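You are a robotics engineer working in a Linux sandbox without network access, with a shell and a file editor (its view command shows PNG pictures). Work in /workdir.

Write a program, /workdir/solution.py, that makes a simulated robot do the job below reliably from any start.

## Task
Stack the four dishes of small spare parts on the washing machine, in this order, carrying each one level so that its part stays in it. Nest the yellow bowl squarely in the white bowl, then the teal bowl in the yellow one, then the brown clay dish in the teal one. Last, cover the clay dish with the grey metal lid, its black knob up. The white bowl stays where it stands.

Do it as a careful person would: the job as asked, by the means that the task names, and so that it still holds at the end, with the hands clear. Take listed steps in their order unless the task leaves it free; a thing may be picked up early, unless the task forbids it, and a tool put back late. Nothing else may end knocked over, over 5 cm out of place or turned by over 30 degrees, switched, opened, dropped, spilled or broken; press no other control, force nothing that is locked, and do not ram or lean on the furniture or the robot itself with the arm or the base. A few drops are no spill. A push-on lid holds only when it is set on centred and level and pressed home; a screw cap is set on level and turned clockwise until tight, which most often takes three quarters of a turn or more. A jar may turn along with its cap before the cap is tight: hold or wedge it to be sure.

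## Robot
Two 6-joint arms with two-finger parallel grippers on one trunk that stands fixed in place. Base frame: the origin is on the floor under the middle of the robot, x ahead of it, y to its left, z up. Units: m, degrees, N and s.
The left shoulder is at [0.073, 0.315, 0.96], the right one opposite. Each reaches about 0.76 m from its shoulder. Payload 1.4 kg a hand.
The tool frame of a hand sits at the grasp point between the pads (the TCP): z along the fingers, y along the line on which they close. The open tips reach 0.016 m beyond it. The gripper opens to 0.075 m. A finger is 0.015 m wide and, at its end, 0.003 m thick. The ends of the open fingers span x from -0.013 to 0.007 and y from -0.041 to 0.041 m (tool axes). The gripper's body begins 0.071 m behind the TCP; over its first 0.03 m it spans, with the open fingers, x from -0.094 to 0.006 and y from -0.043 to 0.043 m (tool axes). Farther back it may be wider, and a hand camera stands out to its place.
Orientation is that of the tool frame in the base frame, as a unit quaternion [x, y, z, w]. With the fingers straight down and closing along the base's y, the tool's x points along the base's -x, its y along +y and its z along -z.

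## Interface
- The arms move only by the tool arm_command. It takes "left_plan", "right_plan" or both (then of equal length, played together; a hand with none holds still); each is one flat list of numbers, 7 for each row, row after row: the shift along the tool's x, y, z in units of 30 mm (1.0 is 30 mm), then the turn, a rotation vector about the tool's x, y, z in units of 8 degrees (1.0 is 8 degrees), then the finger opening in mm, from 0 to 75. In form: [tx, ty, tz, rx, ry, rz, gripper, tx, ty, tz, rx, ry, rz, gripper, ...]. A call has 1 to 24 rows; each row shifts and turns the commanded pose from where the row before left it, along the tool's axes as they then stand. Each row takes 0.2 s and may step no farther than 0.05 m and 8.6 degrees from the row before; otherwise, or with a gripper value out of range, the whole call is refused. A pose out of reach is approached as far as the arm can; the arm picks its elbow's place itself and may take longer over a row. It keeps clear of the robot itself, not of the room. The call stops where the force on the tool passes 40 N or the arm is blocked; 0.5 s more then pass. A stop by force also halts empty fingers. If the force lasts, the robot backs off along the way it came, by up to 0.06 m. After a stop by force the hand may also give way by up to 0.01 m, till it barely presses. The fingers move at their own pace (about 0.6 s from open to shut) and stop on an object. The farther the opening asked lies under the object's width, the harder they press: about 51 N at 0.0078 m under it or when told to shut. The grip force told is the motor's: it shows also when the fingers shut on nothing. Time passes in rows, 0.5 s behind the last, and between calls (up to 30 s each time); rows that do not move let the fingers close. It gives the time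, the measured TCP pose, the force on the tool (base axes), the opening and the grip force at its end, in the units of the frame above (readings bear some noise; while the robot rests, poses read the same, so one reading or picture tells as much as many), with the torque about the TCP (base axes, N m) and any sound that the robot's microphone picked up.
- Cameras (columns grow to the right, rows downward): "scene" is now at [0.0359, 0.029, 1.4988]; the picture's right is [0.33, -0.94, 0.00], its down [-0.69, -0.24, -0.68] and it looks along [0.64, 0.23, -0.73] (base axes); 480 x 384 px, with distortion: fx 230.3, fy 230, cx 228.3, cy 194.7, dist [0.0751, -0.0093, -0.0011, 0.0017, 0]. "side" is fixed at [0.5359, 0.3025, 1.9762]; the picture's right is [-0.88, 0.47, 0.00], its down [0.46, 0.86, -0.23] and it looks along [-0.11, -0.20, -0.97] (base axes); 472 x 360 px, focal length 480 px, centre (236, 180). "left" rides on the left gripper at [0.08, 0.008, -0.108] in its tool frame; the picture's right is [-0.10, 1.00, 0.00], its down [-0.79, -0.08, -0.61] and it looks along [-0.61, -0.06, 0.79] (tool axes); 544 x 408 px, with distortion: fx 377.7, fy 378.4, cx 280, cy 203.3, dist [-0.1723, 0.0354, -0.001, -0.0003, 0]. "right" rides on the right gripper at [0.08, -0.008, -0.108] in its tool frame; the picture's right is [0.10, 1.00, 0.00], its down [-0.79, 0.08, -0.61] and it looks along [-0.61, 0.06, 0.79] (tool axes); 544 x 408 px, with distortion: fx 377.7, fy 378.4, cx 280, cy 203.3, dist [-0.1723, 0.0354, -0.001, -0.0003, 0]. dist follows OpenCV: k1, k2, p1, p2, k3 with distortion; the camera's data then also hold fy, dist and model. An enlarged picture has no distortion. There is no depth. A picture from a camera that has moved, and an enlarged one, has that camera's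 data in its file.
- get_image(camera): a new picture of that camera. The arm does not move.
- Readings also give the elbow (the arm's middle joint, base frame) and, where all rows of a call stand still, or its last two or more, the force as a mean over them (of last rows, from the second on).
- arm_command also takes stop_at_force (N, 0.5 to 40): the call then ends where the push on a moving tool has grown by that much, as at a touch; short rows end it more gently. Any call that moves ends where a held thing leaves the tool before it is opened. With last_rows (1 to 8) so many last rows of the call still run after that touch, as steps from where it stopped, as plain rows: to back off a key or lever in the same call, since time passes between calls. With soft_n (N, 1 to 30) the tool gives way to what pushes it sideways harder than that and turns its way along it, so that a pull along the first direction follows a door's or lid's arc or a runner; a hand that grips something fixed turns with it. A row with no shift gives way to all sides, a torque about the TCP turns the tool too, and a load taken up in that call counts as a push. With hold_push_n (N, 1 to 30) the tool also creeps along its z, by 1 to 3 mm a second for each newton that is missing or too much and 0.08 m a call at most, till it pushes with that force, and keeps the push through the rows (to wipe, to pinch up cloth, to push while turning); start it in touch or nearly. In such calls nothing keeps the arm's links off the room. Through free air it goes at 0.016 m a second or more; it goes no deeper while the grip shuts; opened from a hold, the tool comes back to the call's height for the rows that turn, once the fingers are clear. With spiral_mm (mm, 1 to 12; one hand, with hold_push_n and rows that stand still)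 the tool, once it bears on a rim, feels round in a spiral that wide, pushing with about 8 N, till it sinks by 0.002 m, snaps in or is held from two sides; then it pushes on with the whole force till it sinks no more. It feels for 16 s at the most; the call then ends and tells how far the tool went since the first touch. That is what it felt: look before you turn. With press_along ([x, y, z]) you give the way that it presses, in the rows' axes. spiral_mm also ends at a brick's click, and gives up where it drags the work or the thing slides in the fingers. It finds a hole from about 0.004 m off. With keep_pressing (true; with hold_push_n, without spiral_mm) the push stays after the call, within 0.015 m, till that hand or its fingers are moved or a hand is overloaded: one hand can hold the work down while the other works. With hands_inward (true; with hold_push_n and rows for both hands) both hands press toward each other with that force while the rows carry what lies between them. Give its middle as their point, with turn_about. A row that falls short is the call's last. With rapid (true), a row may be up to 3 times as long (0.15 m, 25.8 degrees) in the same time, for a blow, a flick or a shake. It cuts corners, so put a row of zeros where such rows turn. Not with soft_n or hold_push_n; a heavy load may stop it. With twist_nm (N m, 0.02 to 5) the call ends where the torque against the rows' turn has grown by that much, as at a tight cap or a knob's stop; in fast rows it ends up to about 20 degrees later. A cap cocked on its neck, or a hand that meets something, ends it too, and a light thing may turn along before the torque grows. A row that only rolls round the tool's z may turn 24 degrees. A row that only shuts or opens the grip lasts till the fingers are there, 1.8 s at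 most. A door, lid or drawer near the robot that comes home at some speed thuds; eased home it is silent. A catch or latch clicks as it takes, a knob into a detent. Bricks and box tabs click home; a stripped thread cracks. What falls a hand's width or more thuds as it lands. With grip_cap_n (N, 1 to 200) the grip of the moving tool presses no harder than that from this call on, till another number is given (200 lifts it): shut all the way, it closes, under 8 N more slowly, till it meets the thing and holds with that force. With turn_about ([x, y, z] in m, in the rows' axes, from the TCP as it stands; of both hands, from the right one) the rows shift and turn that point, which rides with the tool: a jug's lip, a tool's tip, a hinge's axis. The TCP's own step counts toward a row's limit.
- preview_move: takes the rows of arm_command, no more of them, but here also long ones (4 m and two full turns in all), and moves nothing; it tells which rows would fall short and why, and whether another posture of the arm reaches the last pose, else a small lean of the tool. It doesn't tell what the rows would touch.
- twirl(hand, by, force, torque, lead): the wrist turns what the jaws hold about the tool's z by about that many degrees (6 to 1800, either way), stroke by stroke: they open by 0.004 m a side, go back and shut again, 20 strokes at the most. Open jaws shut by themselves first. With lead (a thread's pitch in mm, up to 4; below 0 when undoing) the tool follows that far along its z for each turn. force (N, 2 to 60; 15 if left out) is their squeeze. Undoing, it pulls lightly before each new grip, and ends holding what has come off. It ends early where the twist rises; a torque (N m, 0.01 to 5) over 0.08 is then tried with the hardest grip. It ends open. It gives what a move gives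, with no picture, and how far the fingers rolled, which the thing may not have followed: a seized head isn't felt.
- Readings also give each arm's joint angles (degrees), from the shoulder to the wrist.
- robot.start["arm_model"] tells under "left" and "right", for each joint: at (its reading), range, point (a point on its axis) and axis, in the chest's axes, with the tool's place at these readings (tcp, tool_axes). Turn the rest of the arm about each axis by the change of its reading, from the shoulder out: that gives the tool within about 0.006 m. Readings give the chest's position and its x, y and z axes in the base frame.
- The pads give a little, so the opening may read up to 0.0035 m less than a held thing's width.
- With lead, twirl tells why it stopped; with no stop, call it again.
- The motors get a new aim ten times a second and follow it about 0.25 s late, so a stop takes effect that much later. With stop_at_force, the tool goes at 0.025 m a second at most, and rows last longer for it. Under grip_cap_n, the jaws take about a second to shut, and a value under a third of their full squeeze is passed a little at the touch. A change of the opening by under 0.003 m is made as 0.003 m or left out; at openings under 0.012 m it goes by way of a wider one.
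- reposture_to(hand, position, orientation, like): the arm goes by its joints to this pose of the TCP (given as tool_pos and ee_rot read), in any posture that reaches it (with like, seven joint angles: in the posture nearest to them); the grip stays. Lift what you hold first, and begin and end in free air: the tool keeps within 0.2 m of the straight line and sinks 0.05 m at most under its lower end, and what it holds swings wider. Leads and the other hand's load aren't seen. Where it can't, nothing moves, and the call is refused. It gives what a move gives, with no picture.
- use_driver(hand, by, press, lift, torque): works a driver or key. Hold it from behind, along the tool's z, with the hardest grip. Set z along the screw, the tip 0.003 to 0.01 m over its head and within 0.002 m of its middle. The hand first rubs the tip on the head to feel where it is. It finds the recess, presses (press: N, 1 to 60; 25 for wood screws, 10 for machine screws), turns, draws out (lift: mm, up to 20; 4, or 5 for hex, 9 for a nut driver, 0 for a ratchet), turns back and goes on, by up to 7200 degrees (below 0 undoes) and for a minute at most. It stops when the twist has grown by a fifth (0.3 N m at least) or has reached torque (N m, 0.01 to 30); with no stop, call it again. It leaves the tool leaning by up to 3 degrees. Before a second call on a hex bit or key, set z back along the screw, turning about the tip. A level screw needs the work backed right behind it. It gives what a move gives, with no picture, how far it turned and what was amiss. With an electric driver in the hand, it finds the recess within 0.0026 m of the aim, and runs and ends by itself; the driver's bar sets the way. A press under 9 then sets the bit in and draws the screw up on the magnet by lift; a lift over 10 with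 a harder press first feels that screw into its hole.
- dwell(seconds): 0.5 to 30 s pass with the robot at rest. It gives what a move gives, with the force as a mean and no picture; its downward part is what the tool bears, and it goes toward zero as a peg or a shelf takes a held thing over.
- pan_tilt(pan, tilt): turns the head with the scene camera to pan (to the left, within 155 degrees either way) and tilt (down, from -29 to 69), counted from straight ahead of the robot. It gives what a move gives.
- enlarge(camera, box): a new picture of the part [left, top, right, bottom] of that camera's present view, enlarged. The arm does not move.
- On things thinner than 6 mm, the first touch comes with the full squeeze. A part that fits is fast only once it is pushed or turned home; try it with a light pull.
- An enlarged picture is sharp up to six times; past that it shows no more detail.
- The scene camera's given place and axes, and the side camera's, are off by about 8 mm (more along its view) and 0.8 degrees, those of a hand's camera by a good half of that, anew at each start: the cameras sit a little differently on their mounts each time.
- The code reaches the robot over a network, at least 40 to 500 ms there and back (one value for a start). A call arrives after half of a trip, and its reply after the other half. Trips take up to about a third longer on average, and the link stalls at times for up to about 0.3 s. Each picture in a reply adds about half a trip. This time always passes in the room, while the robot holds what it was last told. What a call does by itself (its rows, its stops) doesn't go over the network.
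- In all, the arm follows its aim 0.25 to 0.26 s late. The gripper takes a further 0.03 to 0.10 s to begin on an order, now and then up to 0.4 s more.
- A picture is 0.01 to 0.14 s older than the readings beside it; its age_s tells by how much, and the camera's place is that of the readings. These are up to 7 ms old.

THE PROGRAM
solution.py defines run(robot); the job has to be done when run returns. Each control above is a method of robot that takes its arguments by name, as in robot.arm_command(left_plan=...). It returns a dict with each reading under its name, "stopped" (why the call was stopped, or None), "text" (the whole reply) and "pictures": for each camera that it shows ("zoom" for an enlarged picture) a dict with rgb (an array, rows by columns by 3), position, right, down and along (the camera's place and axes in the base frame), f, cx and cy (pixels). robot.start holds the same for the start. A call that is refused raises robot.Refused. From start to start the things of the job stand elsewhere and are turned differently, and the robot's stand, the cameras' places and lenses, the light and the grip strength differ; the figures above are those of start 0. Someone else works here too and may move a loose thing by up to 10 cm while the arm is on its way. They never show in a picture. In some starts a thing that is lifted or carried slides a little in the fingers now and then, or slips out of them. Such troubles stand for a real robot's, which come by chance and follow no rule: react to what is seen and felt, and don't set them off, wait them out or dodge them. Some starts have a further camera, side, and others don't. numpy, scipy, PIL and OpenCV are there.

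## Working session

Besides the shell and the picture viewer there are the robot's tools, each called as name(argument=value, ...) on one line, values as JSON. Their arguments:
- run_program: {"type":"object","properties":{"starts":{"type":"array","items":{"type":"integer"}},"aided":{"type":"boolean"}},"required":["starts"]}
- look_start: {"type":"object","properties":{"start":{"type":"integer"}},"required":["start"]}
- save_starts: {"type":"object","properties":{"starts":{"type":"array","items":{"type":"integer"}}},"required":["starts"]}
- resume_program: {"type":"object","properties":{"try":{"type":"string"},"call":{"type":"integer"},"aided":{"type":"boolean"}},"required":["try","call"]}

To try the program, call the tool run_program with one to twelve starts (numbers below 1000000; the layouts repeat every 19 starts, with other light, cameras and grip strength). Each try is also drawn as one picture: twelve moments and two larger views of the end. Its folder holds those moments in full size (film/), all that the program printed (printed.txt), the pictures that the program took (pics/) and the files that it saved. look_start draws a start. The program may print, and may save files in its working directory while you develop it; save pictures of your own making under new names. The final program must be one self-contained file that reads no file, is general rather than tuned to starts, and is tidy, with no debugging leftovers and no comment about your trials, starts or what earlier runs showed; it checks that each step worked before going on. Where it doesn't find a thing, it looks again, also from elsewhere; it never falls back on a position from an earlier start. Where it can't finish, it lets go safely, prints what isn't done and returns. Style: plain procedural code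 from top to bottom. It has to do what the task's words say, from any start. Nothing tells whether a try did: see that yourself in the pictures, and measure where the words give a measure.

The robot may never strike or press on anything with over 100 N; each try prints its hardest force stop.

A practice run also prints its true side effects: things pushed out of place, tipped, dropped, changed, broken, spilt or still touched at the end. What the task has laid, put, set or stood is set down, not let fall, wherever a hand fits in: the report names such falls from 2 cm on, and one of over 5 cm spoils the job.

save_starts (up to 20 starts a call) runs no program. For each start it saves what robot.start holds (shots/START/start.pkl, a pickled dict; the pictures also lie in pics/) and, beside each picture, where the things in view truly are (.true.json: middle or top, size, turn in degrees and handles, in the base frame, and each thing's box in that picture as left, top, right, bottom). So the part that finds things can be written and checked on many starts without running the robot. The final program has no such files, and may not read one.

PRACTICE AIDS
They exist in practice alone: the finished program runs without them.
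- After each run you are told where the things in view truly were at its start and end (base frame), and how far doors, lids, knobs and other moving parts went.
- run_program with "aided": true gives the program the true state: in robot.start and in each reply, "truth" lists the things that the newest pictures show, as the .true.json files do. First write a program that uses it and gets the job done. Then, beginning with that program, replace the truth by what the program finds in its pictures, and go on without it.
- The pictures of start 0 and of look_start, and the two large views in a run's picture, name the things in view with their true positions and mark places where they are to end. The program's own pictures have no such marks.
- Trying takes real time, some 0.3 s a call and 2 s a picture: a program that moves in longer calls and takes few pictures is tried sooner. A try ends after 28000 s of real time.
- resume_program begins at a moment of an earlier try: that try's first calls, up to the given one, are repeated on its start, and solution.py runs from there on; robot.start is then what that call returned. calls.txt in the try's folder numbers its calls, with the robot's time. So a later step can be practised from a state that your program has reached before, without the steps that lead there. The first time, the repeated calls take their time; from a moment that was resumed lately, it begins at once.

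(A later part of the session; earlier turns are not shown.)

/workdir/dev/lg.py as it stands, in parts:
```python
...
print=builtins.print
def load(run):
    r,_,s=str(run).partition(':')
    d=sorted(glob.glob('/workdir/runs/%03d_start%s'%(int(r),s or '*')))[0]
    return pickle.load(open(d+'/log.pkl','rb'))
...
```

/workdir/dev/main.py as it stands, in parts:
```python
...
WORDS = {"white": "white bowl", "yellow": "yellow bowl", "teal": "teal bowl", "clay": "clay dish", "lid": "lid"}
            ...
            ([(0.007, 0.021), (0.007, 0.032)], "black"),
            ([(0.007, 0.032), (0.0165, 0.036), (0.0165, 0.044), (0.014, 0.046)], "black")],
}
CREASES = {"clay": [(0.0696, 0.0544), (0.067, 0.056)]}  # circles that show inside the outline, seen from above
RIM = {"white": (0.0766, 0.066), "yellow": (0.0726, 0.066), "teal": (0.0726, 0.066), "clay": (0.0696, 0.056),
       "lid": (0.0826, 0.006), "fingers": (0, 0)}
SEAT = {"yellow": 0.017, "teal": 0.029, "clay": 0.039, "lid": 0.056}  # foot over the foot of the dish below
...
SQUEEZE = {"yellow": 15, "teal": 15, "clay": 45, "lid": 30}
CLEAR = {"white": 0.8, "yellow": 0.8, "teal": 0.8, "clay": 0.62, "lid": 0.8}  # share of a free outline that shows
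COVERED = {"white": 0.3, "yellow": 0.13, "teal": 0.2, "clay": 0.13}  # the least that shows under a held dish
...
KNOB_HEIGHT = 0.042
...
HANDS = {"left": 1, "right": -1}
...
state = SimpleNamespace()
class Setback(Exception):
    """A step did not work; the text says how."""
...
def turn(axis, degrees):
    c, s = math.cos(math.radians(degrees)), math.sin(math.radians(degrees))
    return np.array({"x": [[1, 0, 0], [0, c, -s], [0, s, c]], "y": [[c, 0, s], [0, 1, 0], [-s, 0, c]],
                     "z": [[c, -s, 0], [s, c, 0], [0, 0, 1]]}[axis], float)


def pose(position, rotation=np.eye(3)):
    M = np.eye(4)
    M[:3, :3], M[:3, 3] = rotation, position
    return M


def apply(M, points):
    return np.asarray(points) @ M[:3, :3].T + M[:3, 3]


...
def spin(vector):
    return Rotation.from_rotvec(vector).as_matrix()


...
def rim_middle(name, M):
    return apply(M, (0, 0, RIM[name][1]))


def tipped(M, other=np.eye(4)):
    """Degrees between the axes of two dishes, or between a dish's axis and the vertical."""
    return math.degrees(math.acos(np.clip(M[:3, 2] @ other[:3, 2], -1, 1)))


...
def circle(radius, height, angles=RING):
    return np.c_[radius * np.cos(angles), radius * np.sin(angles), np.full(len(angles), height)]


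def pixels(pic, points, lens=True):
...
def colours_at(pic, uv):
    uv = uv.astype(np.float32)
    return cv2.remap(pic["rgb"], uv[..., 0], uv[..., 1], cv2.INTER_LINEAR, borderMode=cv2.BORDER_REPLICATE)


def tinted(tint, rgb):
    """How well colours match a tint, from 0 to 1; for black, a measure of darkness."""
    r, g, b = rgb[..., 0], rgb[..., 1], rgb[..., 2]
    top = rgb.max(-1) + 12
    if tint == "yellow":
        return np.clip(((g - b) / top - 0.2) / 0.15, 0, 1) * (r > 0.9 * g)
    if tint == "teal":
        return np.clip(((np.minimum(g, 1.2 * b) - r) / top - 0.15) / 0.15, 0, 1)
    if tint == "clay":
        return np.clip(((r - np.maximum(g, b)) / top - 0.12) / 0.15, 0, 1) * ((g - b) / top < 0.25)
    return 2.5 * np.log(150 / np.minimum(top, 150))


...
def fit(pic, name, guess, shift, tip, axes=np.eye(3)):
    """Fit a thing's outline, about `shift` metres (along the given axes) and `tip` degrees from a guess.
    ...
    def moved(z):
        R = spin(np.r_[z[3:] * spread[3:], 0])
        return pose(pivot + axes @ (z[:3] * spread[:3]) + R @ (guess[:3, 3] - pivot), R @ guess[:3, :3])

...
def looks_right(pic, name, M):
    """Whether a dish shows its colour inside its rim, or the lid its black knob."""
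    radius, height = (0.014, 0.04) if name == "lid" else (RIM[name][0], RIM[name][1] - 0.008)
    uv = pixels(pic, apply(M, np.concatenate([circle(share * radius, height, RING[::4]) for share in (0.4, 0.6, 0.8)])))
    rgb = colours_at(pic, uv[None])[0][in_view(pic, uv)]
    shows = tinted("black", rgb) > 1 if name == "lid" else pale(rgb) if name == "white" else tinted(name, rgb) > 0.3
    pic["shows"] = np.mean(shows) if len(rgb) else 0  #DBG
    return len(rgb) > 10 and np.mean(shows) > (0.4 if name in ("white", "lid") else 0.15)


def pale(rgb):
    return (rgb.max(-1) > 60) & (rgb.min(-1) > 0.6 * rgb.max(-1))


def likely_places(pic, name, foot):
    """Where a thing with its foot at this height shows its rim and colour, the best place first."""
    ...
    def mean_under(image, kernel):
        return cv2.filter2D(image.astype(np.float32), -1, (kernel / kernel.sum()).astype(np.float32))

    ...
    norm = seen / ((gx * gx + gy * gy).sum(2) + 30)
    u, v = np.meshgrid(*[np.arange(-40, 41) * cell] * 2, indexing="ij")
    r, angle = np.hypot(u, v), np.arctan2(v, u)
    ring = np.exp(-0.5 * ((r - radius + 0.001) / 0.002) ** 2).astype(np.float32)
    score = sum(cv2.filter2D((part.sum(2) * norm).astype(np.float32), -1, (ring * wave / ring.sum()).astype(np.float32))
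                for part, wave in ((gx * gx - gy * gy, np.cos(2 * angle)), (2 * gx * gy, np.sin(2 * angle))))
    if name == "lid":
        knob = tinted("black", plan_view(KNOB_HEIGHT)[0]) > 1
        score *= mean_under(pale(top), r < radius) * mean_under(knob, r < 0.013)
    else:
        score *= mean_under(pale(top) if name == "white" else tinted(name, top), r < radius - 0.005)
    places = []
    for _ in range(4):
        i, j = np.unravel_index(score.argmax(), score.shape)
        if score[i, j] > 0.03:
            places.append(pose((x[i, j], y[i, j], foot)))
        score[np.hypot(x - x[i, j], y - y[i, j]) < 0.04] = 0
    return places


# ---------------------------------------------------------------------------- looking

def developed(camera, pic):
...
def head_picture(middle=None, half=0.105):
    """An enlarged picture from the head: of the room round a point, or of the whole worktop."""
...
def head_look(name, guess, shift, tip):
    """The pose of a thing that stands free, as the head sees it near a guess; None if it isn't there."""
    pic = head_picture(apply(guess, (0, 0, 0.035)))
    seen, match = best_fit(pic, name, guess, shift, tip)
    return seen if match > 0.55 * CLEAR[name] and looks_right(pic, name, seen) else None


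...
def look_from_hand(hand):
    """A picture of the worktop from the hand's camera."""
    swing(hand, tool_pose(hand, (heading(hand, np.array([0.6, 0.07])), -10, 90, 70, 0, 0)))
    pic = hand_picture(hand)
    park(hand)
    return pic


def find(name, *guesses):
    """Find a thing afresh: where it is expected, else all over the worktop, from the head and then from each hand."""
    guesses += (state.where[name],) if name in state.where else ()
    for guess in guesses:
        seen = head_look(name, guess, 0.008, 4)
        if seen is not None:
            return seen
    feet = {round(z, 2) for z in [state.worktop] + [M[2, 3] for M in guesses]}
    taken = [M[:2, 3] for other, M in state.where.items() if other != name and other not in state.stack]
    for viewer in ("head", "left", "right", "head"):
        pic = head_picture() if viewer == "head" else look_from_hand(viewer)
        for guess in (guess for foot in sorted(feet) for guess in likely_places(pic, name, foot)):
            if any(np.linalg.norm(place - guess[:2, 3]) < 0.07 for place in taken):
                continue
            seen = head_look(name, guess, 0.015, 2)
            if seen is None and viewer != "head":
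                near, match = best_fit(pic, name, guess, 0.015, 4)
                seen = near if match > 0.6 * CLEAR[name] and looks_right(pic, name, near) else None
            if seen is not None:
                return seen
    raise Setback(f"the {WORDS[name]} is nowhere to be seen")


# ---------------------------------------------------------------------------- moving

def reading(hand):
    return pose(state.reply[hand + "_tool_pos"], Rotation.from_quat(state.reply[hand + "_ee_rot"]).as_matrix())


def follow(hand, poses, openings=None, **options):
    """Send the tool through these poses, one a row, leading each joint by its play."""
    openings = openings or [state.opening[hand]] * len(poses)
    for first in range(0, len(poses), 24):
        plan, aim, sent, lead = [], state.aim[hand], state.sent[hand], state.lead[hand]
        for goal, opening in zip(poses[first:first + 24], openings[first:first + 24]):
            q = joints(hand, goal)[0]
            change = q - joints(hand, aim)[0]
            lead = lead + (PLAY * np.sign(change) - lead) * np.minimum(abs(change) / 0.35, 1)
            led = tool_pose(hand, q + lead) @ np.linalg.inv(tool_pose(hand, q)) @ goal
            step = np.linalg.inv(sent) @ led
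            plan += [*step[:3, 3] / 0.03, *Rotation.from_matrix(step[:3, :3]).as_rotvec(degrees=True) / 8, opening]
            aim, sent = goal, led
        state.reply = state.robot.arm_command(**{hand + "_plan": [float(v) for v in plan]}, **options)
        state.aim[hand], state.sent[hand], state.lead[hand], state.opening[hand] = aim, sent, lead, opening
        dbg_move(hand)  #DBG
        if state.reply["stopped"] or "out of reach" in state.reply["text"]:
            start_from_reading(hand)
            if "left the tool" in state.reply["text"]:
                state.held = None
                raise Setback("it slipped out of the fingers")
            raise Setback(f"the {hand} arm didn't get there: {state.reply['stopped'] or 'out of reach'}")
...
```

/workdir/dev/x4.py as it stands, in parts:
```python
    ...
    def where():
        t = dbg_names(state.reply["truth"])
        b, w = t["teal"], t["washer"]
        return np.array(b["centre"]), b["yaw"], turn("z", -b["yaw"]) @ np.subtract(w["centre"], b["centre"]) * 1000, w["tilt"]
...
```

View /workdir/pics/m.png

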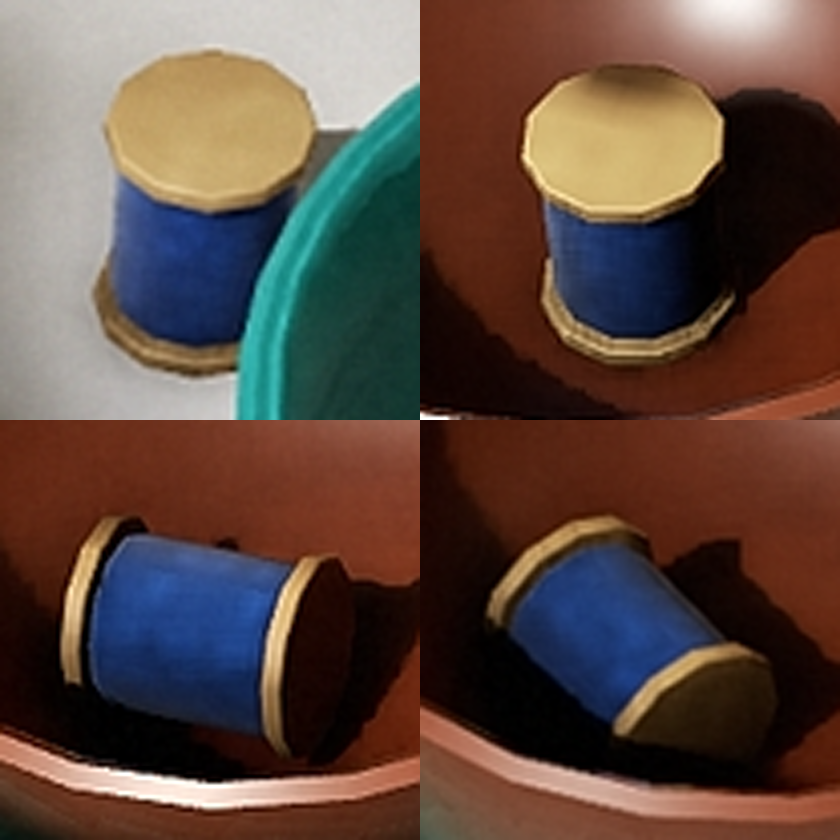

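```bash
cd /workdir && cp dev/solution_v29_final.py solution.py; cat dev/sum.sh; cat dev/dbg.py; cat dev/resume.py; cat dev/lg.py; cat dev/build.sh dev/final.sh; for r in 25 26 28; do sh dev/sum.sh $r | cut -c1-230; done
```

```text
# one line per placement: plan, true tilt, what the head measured
cd /workdir; sh dev/pr.sh $1 'plan|stands|The |Not|Giving|Back|^==|clear|!!' 220 | python3 -c "
import sys,re
o=[]
for l in sys.stdin:
    l=l.strip()
    if l.startswith('=='): print(' '.join(o)); o=[l.split('start')[1]+':']
    elif l.startswith('plan'): w=l.split(); o.append('%s/%s%s,%s c%s'%(w[1][0].upper(),w[2][0],w[3],w[5],w[6]))
    elif l.startswith('clear'):
        m=re.findall(r'\] (-?\d+) -?[\d.]+',l[l.find('|'):]) ; o.append('t'+'/'.join(m)+' |')
    elif l.startswith('stands'): pass
    else: o.append('<<'+l[:70]+'>>')
print(' '.join(o))"
python3 dev/parts2.py $1 | grep ' [a-z]' | cut -c1-200


import pickle, traceback
np.set_printoptions(precision=4, suppress=True, linewidth=160)
LOG = dict(pics=[], fits=[], moves=[], snaps=[])
CALLS = [0]
import builtins
OUT = []
def print(*a):
    OUT.append(" ".join(str(v) for v in a))
def dbg_names(things):
    out = {}
    for t in things or ():
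        n = {"bowl": "white", "clay bowl": "clay", "pot lid": "lid", "coat button": "button", "tap washer": "washer", "thread reel": "reel", "hex nut": "nut"}.get(t["name"])
        if t["name"] == "plastic bowl":
            n = "plastic"
            for u in things:
                if u["name"] in ("mill bowl", "fruit bowl") and np.linalg.norm(np.subtract(u["top"], t["centre"])) < 0.0295 and abs(np.linalg.norm(np.subtract(u["top"], t["centre"])) - 0.028) < 0.0016:
                    n = "yellow" if u["name"] == "mill bowl" else "teal"
        if t["name"] == "breakfast bowl":
            out.setdefault("white", dict(centre=[t["top"][0], t["top"][1], t["top"][2] + 0.028], tilt=-1, yaw=t["yaw"]))
        if n:
            out[n] = t
    return out
def dbg_pic(reply, cam):
    pic = list(reply["pictures"].values())[0]
    pic["n"] = len(LOG["pics"])
    state.truth = dbg_names(reply.get("truth"))
    LOG["pics"].append(dict(cam=cam, pic={k: v for k, v in pic.items() if k != "rgb"}, png=cv2.imencode(".png", pic["rgb"])[1], truth=state.truth, t=state.reply["time_s"],
                            tools={h: reading(h) for h in HANDS}))
def dbg_fit(pic, name, guess, shift, tip, M, match, doubt):
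    LOG["fits"].append(dict(n=pic.get("n"), position=pic["position"], name=name, guess=guess, shift=shift, tip=tip, M=M, match=match, doubt=doubt, dbg=pic["dbg"]))
    if pic.get("n") is None or not hasattr(state, "reply") or (len(LOG["fits"]) > 1 and LOG["fits"][-2]["n"] == pic["n"] and LOG["fits"][-2]["name"] == name and match < LOG["fits"][-2]["match"] + 0.08):
        return
    t = getattr(state, "truth", {}).get(name)
    err = "" if not t else " err %s" % ((apply(M, (0, 0, {"clay": 0.028, "lid": 0.023}.get(name, 0.033))) - t["centre"]) * 1000).round(0)
    print("  fit %d %s %s d %s tilt %s m %.2f c %d dbt %.1f%s" % (pic["n"], LOG["pics"][pic["n"]]["cam"], name, ((rim_middle(name, M) - rim_middle(name, guess)) * 1000).round(1),
          np.degrees(M[:2, 2]).round(1) if name != "fingers" else "", match, looks_right(pic, name, M), doubt * 1000, err))
def dbg_move(hand):
    r = state.reply
    LOG["moves"].append(dict(hand=hand, aim=state.aim[hand], sent=state.sent[hand], read=reading(hand), t=r["time_s"], force=r[hand + "_wrist_force"], q=r.get(hand + "_joint angles"), width=r[hand + "_grip_width"], truth=dbg_names(r.get("truth"))))
    for k, v in r.items():
        if any(w in k for w in ("reach", "sound", "hear", "micro")) or (k == "stopped" and v):
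            print("  !! t", r["time_s"], k, v)
def dbg_truth(tag, name, hand):
    r = state.reply
    t = dbg_names(r.get("truth"))
    print(" ", tag, "t", r["time_s"], "w", r[hand + "_grip_width"], r[hand + "_finger_force"], "F", r[hand + "_wrist_force"], "lag", (gap(state.aim[hand], reading(hand))[0] * 1000).round(0),
          *["| %s %s %s %s" % (n, t[n]["centre"], t[n].get("tilt"), t[n].get("yaw")) for n in (ORDER[ORDER.index(name) - 1], name) if n in t],
          *["| part %s %s" % ((np.subtract(t[p]["centre"], t[name]["centre"])[:2] * 1000).round(), t[p]["tilt"]) for p in [dict(yellow="button", teal="washer", clay="reel").get(name)] if p in t and name in t])
def dbg_snap(tag, plan):
    keep = {k: v for k, v in vars(state).items() if k not in ("robot", "reply", "truth")}
    keep["head"] = {k: (np.zeros(v.shape, np.uint8)[:, :, :0] if k == "rgb" else v) for k, v in state.head.items() if k not in ("soft", "dbg")}
    if keep.get("held"):
        keep["held"] = SimpleNamespace(**{k: v for k, v in vars(keep["held"]).items() if k != "picture"})
    LOG["snaps"].append((tag, CALLS[0], pickle.dumps((keep, plan))))
    print("snap", tag, "call", CALLS[0])
class Counting:
    def __init__(self, robot):
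        self.robot = robot
    def __getattr__(self, name):
        f = getattr(self.robot, name)
        if name in ("start", "Refused"):
            return f
        def call(**k):
            CALLS[0] += 1
            return f(**k)
        return call
def dbg_jumps():
    last = {}
    for m in sorted(LOG["moves"] + LOG["pics"], key=lambda m: m["t"]):
        tools = list(m["tools"].values()) if "tools" in m else [m["read"]]
        for n in ORDER:
            t = m["truth"].get(n)
            if not t:
                continue
            c = np.array(t["centre"])
            near = min(np.linalg.norm(T[:3, 3] - c) for T in tools)
            if n in last and np.linalg.norm(c - last[n][1]) > 0.012 and near > 0.1 and last[n][2] > 0.1:
                print("!! jump", n, "t", last[n][0], m["t"], last[n][1], c, "tool %.2f -> %.2f" % (last[n][2], near))
            last[n] = m["t"], c, near
plain_run = run
def run(robot):
    try:
        plain_run(Counting(robot))
    except Exception:
        print(traceback.format_exc())
    dbg_jumps()
    pickle.dump(LOG, open("log.pkl", "wb"))
    open("dbg.txt", "w").write("\n".join(OUT) + "\n")
    builtins.print("\n".join(l[:120] for l in OUT if l.startswith(("The ", "Not", "Trace", "Done")) or "!!" in l or l.startswith(("Back", "Giving"))))
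# usage: resume.py RUN:START TAG INDEX EXPFILE   (EXPFILE defines exp(plan))
exec(open('/workdir/dev/lg.py').read())
import base64,zlib
L=load(sys.argv[1]);tag,call,blob=[s for s in L['snaps'] if s[0]==sys.argv[2]][int(sys.argv[3])]
src=open('/workdir/dev/main.py').read()+open('/workdir/dev/dbg.py').read()+open(sys.argv[4]).read()+'''
def plain_run(robot):
    import base64, zlib
    keep, plan = pickle.loads(zlib.decompress(base64.b64decode(%r)))
    vars(state).update(keep)
    state.robot, state.reply = robot, robot.start
    CALLS[0] = %d
    if "left_tool_pos" not in state.reply:
        state.reply = robot.dwell(seconds=0.5)
    exp(plan)
'''%(base64.b64encode(zlib.compress(blob)),call)
open('/workdir/solution.py','w').write(src)
print('call',call,[(s[0],s[1]) for s in L['snaps']])
exec(open('/workdir/dev/main.py').read());exec(open('/workdir/dev/dbg.py').read())
exec(open('/workdir/dev/util.py').read())
import glob,sys,builtins
print=builtins.print
def load(run):
    r,_,s=str(run).partition(':')
    d=sorted(glob.glob('/workdir/runs/%03d_start%s'%(int(r),s or '*')))[0]
    return pickle.load(open(d+'/log.pkl','rb'))
def getpic(L,n):
    def raw(n):
        p=dict(L['pics'][n]['pic']);p.pop('soft',None);p['rgb']=cv2.imdecode(L['pics'][n]['png'],1);return p
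    cam=L['pics'][n]['cam'];keep=getattr(state,'gains',{});state.gains=L.setdefault('gains',{})
    if cam not in state.gains: developed(cam,raw([i for i,p in enumerate(L['pics']) if p['cam']==cam][0]))
    p=developed(cam,raw(n));state.gains=keep;return p
def fitpic(L,f):
    p=getpic(L,f['n']);p['position']=f['position'];p['dbg']=f['dbg'];return p
cd /workdir; cat dev/main.py dev/dbg.py > solution.py; python3 -m py_compile solution.py
cd /workdir; grep -v '#DBG$' dev/main.py > solution.py; python3 -m py_compile solution.py; grep -n "dbg\|DBG\|truth" solution.py; wc -l solution.py

49: Y/l120,45 c0.4 t-1/0 | T/r140,60 c6.2 <<The teal bowl: the head doesn't see it in the hand.>> T/r140,60 c10.1 t0/0 | C/l130,55 c2.6 t0/1 | L/l90,55 c3.9 t1/1 |
50: Y/l120,40 c0.3 t-1/2 | T/r-120,45 c0.5 t2/1 | C/l130,40 c0.3 t3/3 | L/l90,50 c0.7 t3/3 |
51: Y/l120,40 c0.3 t-1/1 | T/r-130,40 c0.3 t1/1 | C/l120,40 c0.3 t1/5 | L/l90,40 c0.4 t5/5 |
52: Y/l120,40 c0.3 t-1/2 | T/r130,65 c8.7 t0/2 | C/l130,50 c1.9 t0/9 | C/l110,65 c4.3 t0/7 | L/l90,50 c0.9 t8/8 |
53: Y/l120,40 c0.3 t-1/1 | T/r-120,45 c0.4 t1/1 | C/l130,45 c0.4 t1/4 | L/l90,55 c2.5 t4/4 |
54: Y/l120,45 c0.4 t-1/1 | T/r-120,55 c2.8 t0/1 | C/l130,50 c1.6 t1/2 | L/l90,55 c2.4 t3/3 |
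55: Y/l120,40 c0.3 t-1/3 | T/r140,65 c14.6 <<!! t 151.3 stopped stopped in row 6 (right hand): the held thing left >> <<The teal bowl: the right arm didn't get there: stopped in row 6 (right>> T/r140,65 c21.9 <<!! t 232.4 stopped 
56: Y/l120,40 c0.3 t-1/1 | T/r-130,45 c0.4 <<The teal bowl: the yellow bowl doesn't show under it.>> T/r-110,45 c0.6 t0/2 | C/l120,40 c0.3 t0/6 | L/l90,40 c0.2 t7/7 |
57: Y/l120,40 c0.3 t-1/1 | T/r-120,50 c0.8 t0/1 | C/l120,40 c0.3 t0/2 | L/l90,40 c0.4 t1/1 |
58: Y/l120,40 c0.3 t-1/1 | T/r-120,45 c0.4 t1/2 | C/l120,40 c0.6 t1/0 | L/l90,50 c0.7 t0/0 |
59: Y/l120,40 c0.3 t-1/3 | T/r140,60 c5.3 t0/3 | C/l130,45 c0.8 t2/2 | L/l90,50 c0.7 t2/2 |
60: Y/l120,40 c0.3 <<!! t 48.1 stopped stopped in row 6 (left hand): the held thing left th>> <<The yellow bowl: the left arm didn't get there: stopped in row 6 (left>> Y/l140,40 c0.5 t-1/1 | T/r-120,50 c0.8 t1/0 | C/l130,40 c0.4 
25:49 button t34-38 d[ 9 -1  0] tilt2 z1 w2.6
25:50 button t40-45 d[11 -1  0] tilt1 z1 w2.6
25:55 button t42-48 d[ -9 -12   0] tilt2 z2 w2.5 | washer t148-151 d[35  8  5] tilt155 z0 w0.0 | washer t229-232 d[-25 -10   0] tilt74 z8 w0.0 | washer t232-234 d[ 0  5 -5] tilt0 z0 w10.9
25:56 button t33-37 d[10  1 -1] tilt3 z2 w2.7
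25:58 button t41-43 d[  3 -11   0] tilt1 z15 w2.5
25:59 button t34-39 d[-9 -8 -1] tilt2 z2 w2.5 | washer t109-114 d[17 11  1] tilt2 z1 w2.5
25:60 button t46-48 d[-12 -24   7] tilt41 z2 w0.0 | button t48-50 d[-5 45 -7] tilt0 z0 w11.0 | button t88-93 d[ -5 -20  -1] tilt2 z2 w2.7

49: Y/l120,45 c0.4 t-1/0 | T/r140,60 c5.2 <<!! t 120.4 stopped stopped in row 6 (right hand): the held thing left >> <<The teal bowl: the right arm didn't get there: stopped in row 6 (right>> T/r-100,60 c4.9 t1/0 | C/l120,50 c2.0 
52: Y/l120,40 c0.3 t-1/1 | T/r-100,65 c7.2 t1/2 | C/l120,50 c1.4 t0/3 | L/l90,55 c1.5 t4/4 |
55: Y/l120,40 c0.3 t-1/1 | T/r-100,65 c13.0 t1/2 | C/l120,50 c0.8 t0/1 | L/l90,50 c2.8 t2/2 |
60: Y/l120,40 c0.3 t-1/1 | T/r-120,50 c0.8 t1/1 | C/l130,40 c0.4 t1/1 | L/l90,50 c0.7 t1/1 |
61: Y/l120,40 c0.3 t-1/2 | T/r-130,45 c0.5 t1/2 | C/l130,40 c0.4 t1/8 | L/l90,45 c0.3 t9/9 |
66: Y/l120,40 c0.3 t-1/1 | T/r-120,65 c6.2 t0/1 | C/l130,55 c2.3 t2/2 | L/l90,55 c1.4 t3/3 |
68: Y/l120,45 c0.7 t-1/0 | T/r130,61 c11.5 t0/0 | C/l120,55 c2.7 t1/0 | L/l90,55 c12.9 t0/0 |
71: Y/l120,40 c0.3 t-1/1 | T/r-100,65 c9.4 t1/2 | C/l120,50 c1.6 t2/1 | L/l90,55 c2.1 t1/1 |
73: Y/l120,40 c0.3 t-1/2 | T/r-130,55 c1.3 t1/1 | C/l130,50 c0.9 <<!! t 185.5 stopped stopped in row 11 (left hand): the held thing left >> <<The clay dish: the left arm didn't get there: stopped in row 11 (left >> C/l110,45 c0.6 
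74: Y/l120,40 c0.3 t-1/1 | T/r140,65 c12.1 t1/1 | C/l120,50 c1.5 t1/4 | L/l90,55 c1.9 t5/5 |
26:52 button t34-38 d[19  5  2] tilt4 z3 w5.4
26:61 button t35-40 d[13  1 -1] tilt2 z2 w2.8 | washer t111-116 d[26  3  1] tilt2 z1 w2.8
26:66 button t31-35 d[9 1 0] tilt3 z2 w2.7
26:73 reel t182-186 d[-19  11   2] tilt8 z-5 w0.4

61: Y/l120,40 c0.3 t-1/2 | T/r-130,45 c0.5 t2/2 | C/l130,40 c0.4 t2/3 | L/l90,45 c0.3 t3/3 |
62: Y/l120,40 c0.3 t-1/1 | T/r-130,45 c0.4 t1/1 | C/l120,40 c0.4 t1/1 | L/l105,45 c0.6 t1/1 |
63: Y/l120,40 c0.3 t-1/0 | T/r-130,40 c0.4 t0/1 | C/l120,40 c0.4 t1/1 | L/l90,40 c0.2 t1/1 |
64: Y/l120,40 c0.3 t-1/1 | T/r-110,55 c1.9 t1/1 | C/l130,40 c0.4 t4/0 | L/l90,45 c0.4 t0/0 |
65: Y/l120,40 c0.3 t-1/2 | T/r-130,50 c0.8 t2/1 | C/l130,40 c1.5 t1/1 | L/l90,50 c0.7 <<The lid: it is no longer where it was seen.>> L/l120,50 c1.2 t1/1 | <<!! jump lid t 266.0 267.7 [0.449 -0.167 0.873] [0.499 -0.121 0.873] to>>
67: Y/l120,45 c0.4 t-1/1 | T/r-130,45 c0.4 t1/1 | C/l120,50 c0.8 t1/2 | L/r-90,50 c3.0 t2/2 |
69: Y/l120,40 c0.3 t-1/4 | T/r-110,50 c1.0 t4/1 | C/l120,40 c0.4 t1/1 | L/l90,50 c0.7 t1/1 |
70: Y/l120,40 c0.3 t-1/2 | T/r-130,40 c0.3 t2/1 | C/l120,40 c0.4 t1/2 | L/l90,40 c0.2 t2/2 |
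72: Y/l120,40 c0.3 t-1/1 | T/r-130,45 c0.4 t1/2 | C/l130,45 c1.1 t2/1 | L/r-90,55 c1.1 t1/1 |
75: Y/l120,40 c0.3 <<!! t 38.8 stopped stopped in row 4 (left hand): the held thing left th>> <<The yellow bowl: the left arm didn't get there: stopped in row 4 (left>> <<!! t 41.3 stopped stopped in row 2 (left hand): the held th
28:61 washer t111-116 d[28  8  2] tilt10 z1 w2.8
28:62 washer t97-101 d[23  0  0] tilt3 z2 w2.7
28:65 button t34-38 d[13  4  0] tilt2 z1 w2.6
28:69 button t36-40 d[13  1 -1] tilt2 z2 w2.7
28:72 washer t99-104 d[11  7  1] tilt4 z2 w5.6
28:75 button t39-40 d[-8 15 -7] tilt21 z9 w1.9 | button t76-80 d[ 16 -25   0] tilt1 z1 w6.1 | washer t145-150 d[12  0  0] tilt2 z1 w2.5 | washer t153-157 d[ 7 11  2] tilt178 z112 w2.3
```

```bash
cd /workdir && python3 - <<'E'
import glob,json,pickle
seen={}
for f in glob.glob('shots/*/pics/*.true.json')+glob.glob('shots/*/*.true.json'):
    d=json.load(open(f))
    for t in (d if isinstance(d,list) else d.get('things',d.get('truth',[]))):
        if any(k in t['name'] for k in('reel','washer','coat','nut')): seen.setdefault(t['name'],t)
for v in seen.values(): print(v)
E
python3 - <<'E'
exec(open('/workdir/dev/lg.py').read())
L=load('28:62')
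S={}
for p in L['pics']:
    for k in ('reel','washer','button','nut'):
        if k in p['truth']: S[k]=p['truth'][k]
for v in S.values(): print(v)
# homes in all layouts
import os
for s in range(19):
    g=glob.glob('/workdir/shots/%d/**/*scene.true.json'%s,recursive=True)+glob.glob('/workdir/shots/%d/**/*side.true.json'%s,recursive=True)
    T={}
    for f in g:
        d=json.load(open(f)) if 'json' in dir() else __import__('json').load(open(f))
        for t in (d if isinstance(d,list) else d.get('things',d.get('truth',[]))):
            n={'breakfast bowl':'W','mill bowl':'Y','fruit bowl':'T','clay bowl':'C','pot lid':'L'}.get(t['name'])
            if n: T[n]=(t.get('top') or t.get('centre'))[:2]
    print(s,T)
E
cat dev/util.py; ls dev | tr '\n' ' '
```

```text
{'name': 'coat button', 'centre': [0.5, 0.257, 0.857], 'size': [0.022, 0.022, 0.004], 'yaw': 90.0, 'tilt': 0, 'foot_top_z': [0.855, 0.859], 'box': [265, 261, 274, 270]}
{'name': 'tap washer', 'centre': [0.63, -0.136, 0.857], 'size': [0.024, 0.021, 0.004], 'yaw': 90.0, 'tilt': 0, 'foot_top_z': [0.855, 0.859], 'box': [262, 281, 272, 291]}
{'name': 'thread reel', 'centre': [0.601, 0.23, 0.871], 'size': [0.028, 0.028, 0.032], 'yaw': 90.0, 'tilt': 0, 'foot_top_z': [0.855, 0.887], 'box': [296, 117, 309, 131]}
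{'name': 'tap washer', 'centre': [0.531, 0.062, 0.907], 'size': [0.024, 0.021, 0.004], 'yaw': 89.0, 'tilt': 1, 'foot_top_z': [0.905, 0.909]}
{'name': 'coat button', 'centre': [0.51, 0.054, 0.88], 'size': [0.022, 0.022, 0.004], 'yaw': 70.0, 'tilt': 1, 'foot_top_z': [0.878, 0.882]}
{'name': 'thread reel', 'centre': [0.51, 0.052, 0.963], 'size': [0.028, 0.028, 0.032], 'yaw': 67.0, 'tilt': 1, 'foot_top_z': [0.947, 0.979]}
{'name': 'hex nut', 'centre': [0.51, 0.054, 0.859], 'size': [0.022, 0.019, 0.008], 'yaw': 89.0, 'tilt': 0, 'foot_top_z': [0.855, 0.863]}
0 {'W': [0.51, 0.114], 'Y': [0.45, 0.314], 'C': [0.63, 0.294], 'T': [0.63, -0.076], 'L': [0.45, -0.096]}
1 {'W': [0.531, 0.05], 'Y': [0.471, 0.25], 'C': [0.651, 0.23], 'T': [0.651, -0.14], 'L': [0.471, -0.16]}
2 {'W': [0.587, 0.1], 'Y': [0.527, 0.3], 'C': [0.707, 0.28], 'T': [0.707, -0.09], 'L': [0.502, -0.136]}
3 {'W': [0.56, 0.057], 'Y': [0.5, 0.257], 'C': [0.68, 0.237], 'T': [0.68, -0.133], 'L': [0.49, -0.138]}
4 {'W': [0.56, 0.058], 'Y': [0.5, 0.258], 'C': [0.68, 0.238], 'T': [0.68, -0.132], 'L': [0.49, -0.148]}
5 {'W': [0.51, 0.054], 'Y': [0.45, 0.254], 'C': [0.63, 0.234], 'T': [0.63, -0.136], 'L': [0.439, -0.121]}
6 {'W': [0.51, 0.065], 'Y': [0.45, 0.265], 'C': [0.63, 0.245], 'T': [0.63, -0.125], 'L': [0.453, -0.127]}
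7 {'W': [0.566, 0.1], 'Y': [0.506, 0.3], 'C': [0.686, 0.28], 'T': [0.686, -0.09], 'L': [0.48, -0.137]}
8 {'W': [0.559, 0.05], 'Y': [0.499, 0.25], 'C': [0.679, 0.23], 'T': [0.679, -0.14], 'L': [0.449, -0.167]}
9 {'W': [0.616, 0.1], 'Y': [0.556, 0.3], 'C': [0.736, 0.28], 'T': [0.736, -0.09], 'L': [0.486, -0.113]}
10 {'W': [0.56, -0.032], 'Y': [0.5, 0.168], 'C': [0.68, 0.148], 'T': [0.68, -0.222], 'L': [0.491, -0.237]}
11 {'W': [0.61, 0.06], 'Y': [0.55, 0.26], 'C': [0.73, 0.24], 'T': [0.73, -0.13], 'L': [0.55, -0.15]}
12 {'W': [0.56, 0.052], 'Y': [0.5, 0.252], 'C': [0.68, 0.232], 'T': [0.68, -0.138], 'L': [0.5, -0.158]}
13 {'W': [0.481, 0.05], 'Y': [0.421, 0.25], 'C': [0.601, 0.23], 'T': [0.601, -0.14], 'L': [0.421, -0.16]}
14 {'W': [0.61, 0.116], 'Y': [0.55, 0.316], 'C': [0.73, 0.296], 'T': [0.73, -0.074], 'L': [0.534, -0.071]}
15 {'W': [0.56, 0.013], 'Y': [0.5, 0.213], 'C': [0.68, 0.193], 'T': [0.68, -0.177], 'L': [0.5, -0.197]}
16 {'W': [0.604, 0.05], 'Y': [0.544, 0.25], 'C': [0.724, 0.23], 'T': [0.724, -0.14], 'L': [0.514, -0.186]}
17 {'W': [0.61, 0.129], 'Y': [0.55, 0.329], 'C': [0.73, 0.309], 'T': [0.73, -0.061], 'L': [0.55, -0.081]}
18 {'W': [0.51, 0.081], 'Y': [0.45, 0.281], 'C': [0.63, 0.261], 'T': [0.63, -0.109], 'L': [0.435, -0.153]}
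def grid(ims,cols,name='/workdir/pics/m.png'):
    w=max(i.shape[1] for i in ims);h=max(i.shape[0] for i in ims)
    W=np.zeros((h*((len(ims)+cols-1)//cols),w*cols,3),np.uint8)
    for i,im in enumerate(ims): W[h*(i//cols):h*(i//cols)+im.shape[0],w*(i%cols):w*(i%cols)+im.shape[1]]=im
    cv2.imwrite(name,W)
def overlay(pic,size=400,text='',gam=.7):
    uv,hit=pic['dbg']
    lo=np.maximum(uv.min(0)-12,0).astype(int);hi=np.minimum(uv.max(0)+12,pic['rgb'].shape[1::-1]).astype(int)
    if (hi-lo).min()<8: lo=np.zeros(2,int);hi=np.array(pic['rgb'].shape[1::-1])
    k=size/max((hi-lo)[0],(hi-lo)[1]*1.25)
    im=cv2.resize((255*(pic['rgb'][lo[1]:hi[1],lo[0]:hi[0],::-1]/255)**gam).astype(np.uint8),None,fx=k,fy=k,interpolation=cv2.INTER_CUBIC)
    for p,h in zip((uv-lo+.5)*k-.5,hit): cv2.circle(im,tuple(int(round(v)) for v in p),1 if size>300 else 0,(0,255,0) if h>.25 else (0,0,255),-1)
    cv2.putText(im,text,(3,12),0,.42,(255,0,255),1)
    return im
bias.py build.sh clay_cases.pkl dbg.py e1.py e2.py e3.py exp1.py final.sh final_v28.py fing.py fing2.py geo1.py geo2.py geo3.py geo4.py geo5.py grips.py grips2.py grips3.py held.py kin.py kin0.py layouts.pkl lg.py lib0.py main.py main_v12.py main_v18.py main_v24.py main_v25.py main_v26.py main_v27.py main_v28.py main_v29.py mont.py movers.py mv.py mv2.py part_cases.pkl parts.py parts2.py play.py play2.py pp.py pr.sh reach.py reach2.py resume.py seat.py seat2.py show.py slides.py solution_v29_final.py sum.sh t1.py t10.py t11.py t12.py t13.py t14.py t15.py t16.py t17.py t18.py t19.py t2.py t20.py t3.py t4.py t5.py t6.py t7.py t8.py t9.py util.py v1.py vis.py x1.py x2.py x3.py x30.py x4.py x5.py 
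```

```bash
cd /workdir && python3 - <<'E'
s=open('dev/main.py').read()
def rep(a,b,n=1):
    global s
    assert s.count(a)==n,(a,s.count(a))
    s=s.replace(a,b)

rep('''            ([(0.007, 0.032), (0.0165, 0.036), (0.0165, 0.044), (0.014, 0.046)], "black")],
}''','''            ([(0.007, 0.032), (0.0165, 0.036), (0.0165, 0.044), (0.014, 0.046)], "black")],
    "reel": [([(0.014, 0), (0.014, 0.003)], None), ([(0.012, 0.003), (0.012, 0.029)], "blue"),
             ([(0.014, 0.029), (0.014, 0.032)], None)],
}''')
rep('''"lid": (0.0826, 0.006), "fingers": (0, 0)}''','''"lid": (0.0826, 0.006), "reel": (0.014, 0.016), "fingers": (0, 0)}''')
rep('''CLEAR = {"white": 0.8, "yellow": 0.8, "teal": 0.8, "clay": 0.62, "lid": 0.8}  # share of a free outline that shows''',
'''# The share of its outline that a free thing shows.
CLEAR = {"white": 0.8, "yellow": 0.8, "teal": 0.8, "clay": 0.62, "lid": 0.8, "reel": 0.6}''')
rep('''    return 2.5 * np.log(150 / np.minimum(top, 150))''','''    if tint == "blue":
        return np.clip(((b - np.maximum(r, g)) / top - 0.12) / 0.15, 0, 1)
    return 2.5 * np.log(150 / np.minimum(top, 150))''')
rep('''        R = spin(np.r_[z[3:] * spread[3:], 0])''','''        R = spin(guess[:3, :2] @ (z[3:] * spread[3:]))''')
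rep('''    """Whether a dish shows its colour inside its rim, or the lid its black knob."""
''','''    """Whether a dish shows its colour inside its rim, the lid its black knob or the reel its blue thread."""
    if name == "reel":
        return tinted("blue", colours_at(pic, pixels(pic, apply(M, circle(0.01, RIM[name][1])))[None])).mean() > 0.25
''')
rep('''        score *= mean_under(pale(top), r < radius) * mean_under(knob, r < 0.013)
''','''        score *= mean_under(pale(top), r < radius) * mean_under(knob, r < 0.013)
    elif name == "reel":
        score = mean_under(tinted("blue", top), r < 0.01) - 2 * mean_under(tinted("blue", top), r < 0.035)
''')
rep('''# ---------------------------------------------------------------------------- looking
''','''def leaning_places(pic):
    """Poses of the lid leaning on the stack at which it shows a black knob on a pale ground, the best first."""
    radius, scored = RIM["lid"][0], []
    for way, tilt in itertools.product(range(0, 360, 4), range(15, 80, 4)):
        R = turn("z", way) @ turn("y", tilt)
        upper_edge = state.where["white"][:3, 3] + turn("z", way) @ (0.067, 0, -2 * radius * R[2, 0])
        M = pose(upper_edge + R @ (radius, 0, -RIM["lid"][1]), R)
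        knob, ground = colours_at(pic, pixels(pic, apply(M, [circle(0.01, KNOB_HEIGHT), circle(0.07, 0.01)])))
        scored.append((np.mean(tinted("black", knob) > 1) * np.mean(pale(ground)), M))
    places = []
    for score, M in sorted(scored, key=lambda entry: -entry[0]):
        if score > 0.3 and all(tipped(M, other) > 15 for other in places):
            places.append(M)
    return places[:3]


# ---------------------------------------------------------------------------- looking
''')
rep('''        for guess in (guess for foot in sorted(feet) for guess in likely_places(pic, name, foot)):
            if any(np.linalg.norm(place - guess[:2, 3]) < 0.07 for place in taken):
                continue
            seen = head_look(name, guess, 0.015, 2)
''','''        places = [guess for foot in sorted(feet) for guess in likely_places(pic, name, foot)]
        if name == "lid" and len(state.stack) > 1:
            places += leaning_places(pic)
        for guess in places:
            if any(np.linalg.norm(place - guess[:2, 3]) < 0.07 for place in taken):
                continue
            seen = head_look(name, guess, 0.015, 2 + tipped(guess) / 12)
''')
rep('''    raise Setback(f"the {WORDS[name]} is nowhere to be seen")

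''','''    raise Setback(f"the {WORDS[name]} is nowhere to be seen")


def over_clay(point):
    return np.linalg.norm((point - rim_middle("clay", state.where["clay"]))[:2]) < 0.055


def reel_near(pic, middle):
    """The pose of the reel, standing or lying any way with its middle at the height of this point; None if it isn't there."""
    ways = [np.eye(3)] + [turn("z", way) @ turn("y", 90) for way in range(0, 180, 30)]
    fits = [fit(pic, "reel", pose(middle - R[:, 2] * RIM["reel"][1], R), np.array([0.006, 0.006, 0.001]), 8) for R in ways]
    seen, match, _ = max(fits, key=lambda found: found[1])
    pic["fits"] = [round(f[1], 2) for f in fits]  #DBG
    return seen if match > 0.55 * CLEAR["reel"] and looks_right(pic, "reel", seen) else None


def find_reel():
    """Look for the reel in the clay dish, then all over the worktop from the head and from each hand."""
    floor = apply(state.where["clay"], (0, 0, 0.005))
    for viewer in ("dish", "head", "left", "right"):
        pic = look_from_hand(viewer) if viewer in HANDS else head_picture(floor if viewer == "dish" else None)
        for place in likely_places(pic, "reel", floor[2] if viewer == "dish" else state.worktop):
            middle = rim_middle("reel", place)
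            if over_clay(middle) == (viewer == "dish"):
                seen = reel_near(head_picture(middle) if viewer == "head" else pic, middle)
                if seen is not None:
                    return seen
    raise Setback("it is nowhere to be seen")

''')
open('dev/main.py','w').write(s)
E
cat > dev/reel1.py <<'E'
# offline: reel fits in zoom pictures of the clay dish on the stack
exec(open('/workdir/dev/lg.py').read())
import json,os,time
def rawpic(p):
    d=json.load(open(p[:-4]+'.json'));pic={k:np.array(v) if isinstance(v,list) else v for k,v in d.items()}
    pic['rgb']=cv2.imread(p)[...,::-1].copy();return pic
if __name__=='__main__':
    print(json.load(open('runs/038_start95/pics/245_zoom.json')))
E
python3 dev/reel1.py
```

```text
{'position': [0.0357, 0.0061, 1.4916], 'right': [0.0751, -0.9972, 0.0], 'down': [-0.7827, -0.059, -0.6196], 'along': [0.6179, 0.0466, -0.7849], 'f': 1280.8, 'cx': 402.1, 'cy': 286.0, 'age_s': 0.049}
```

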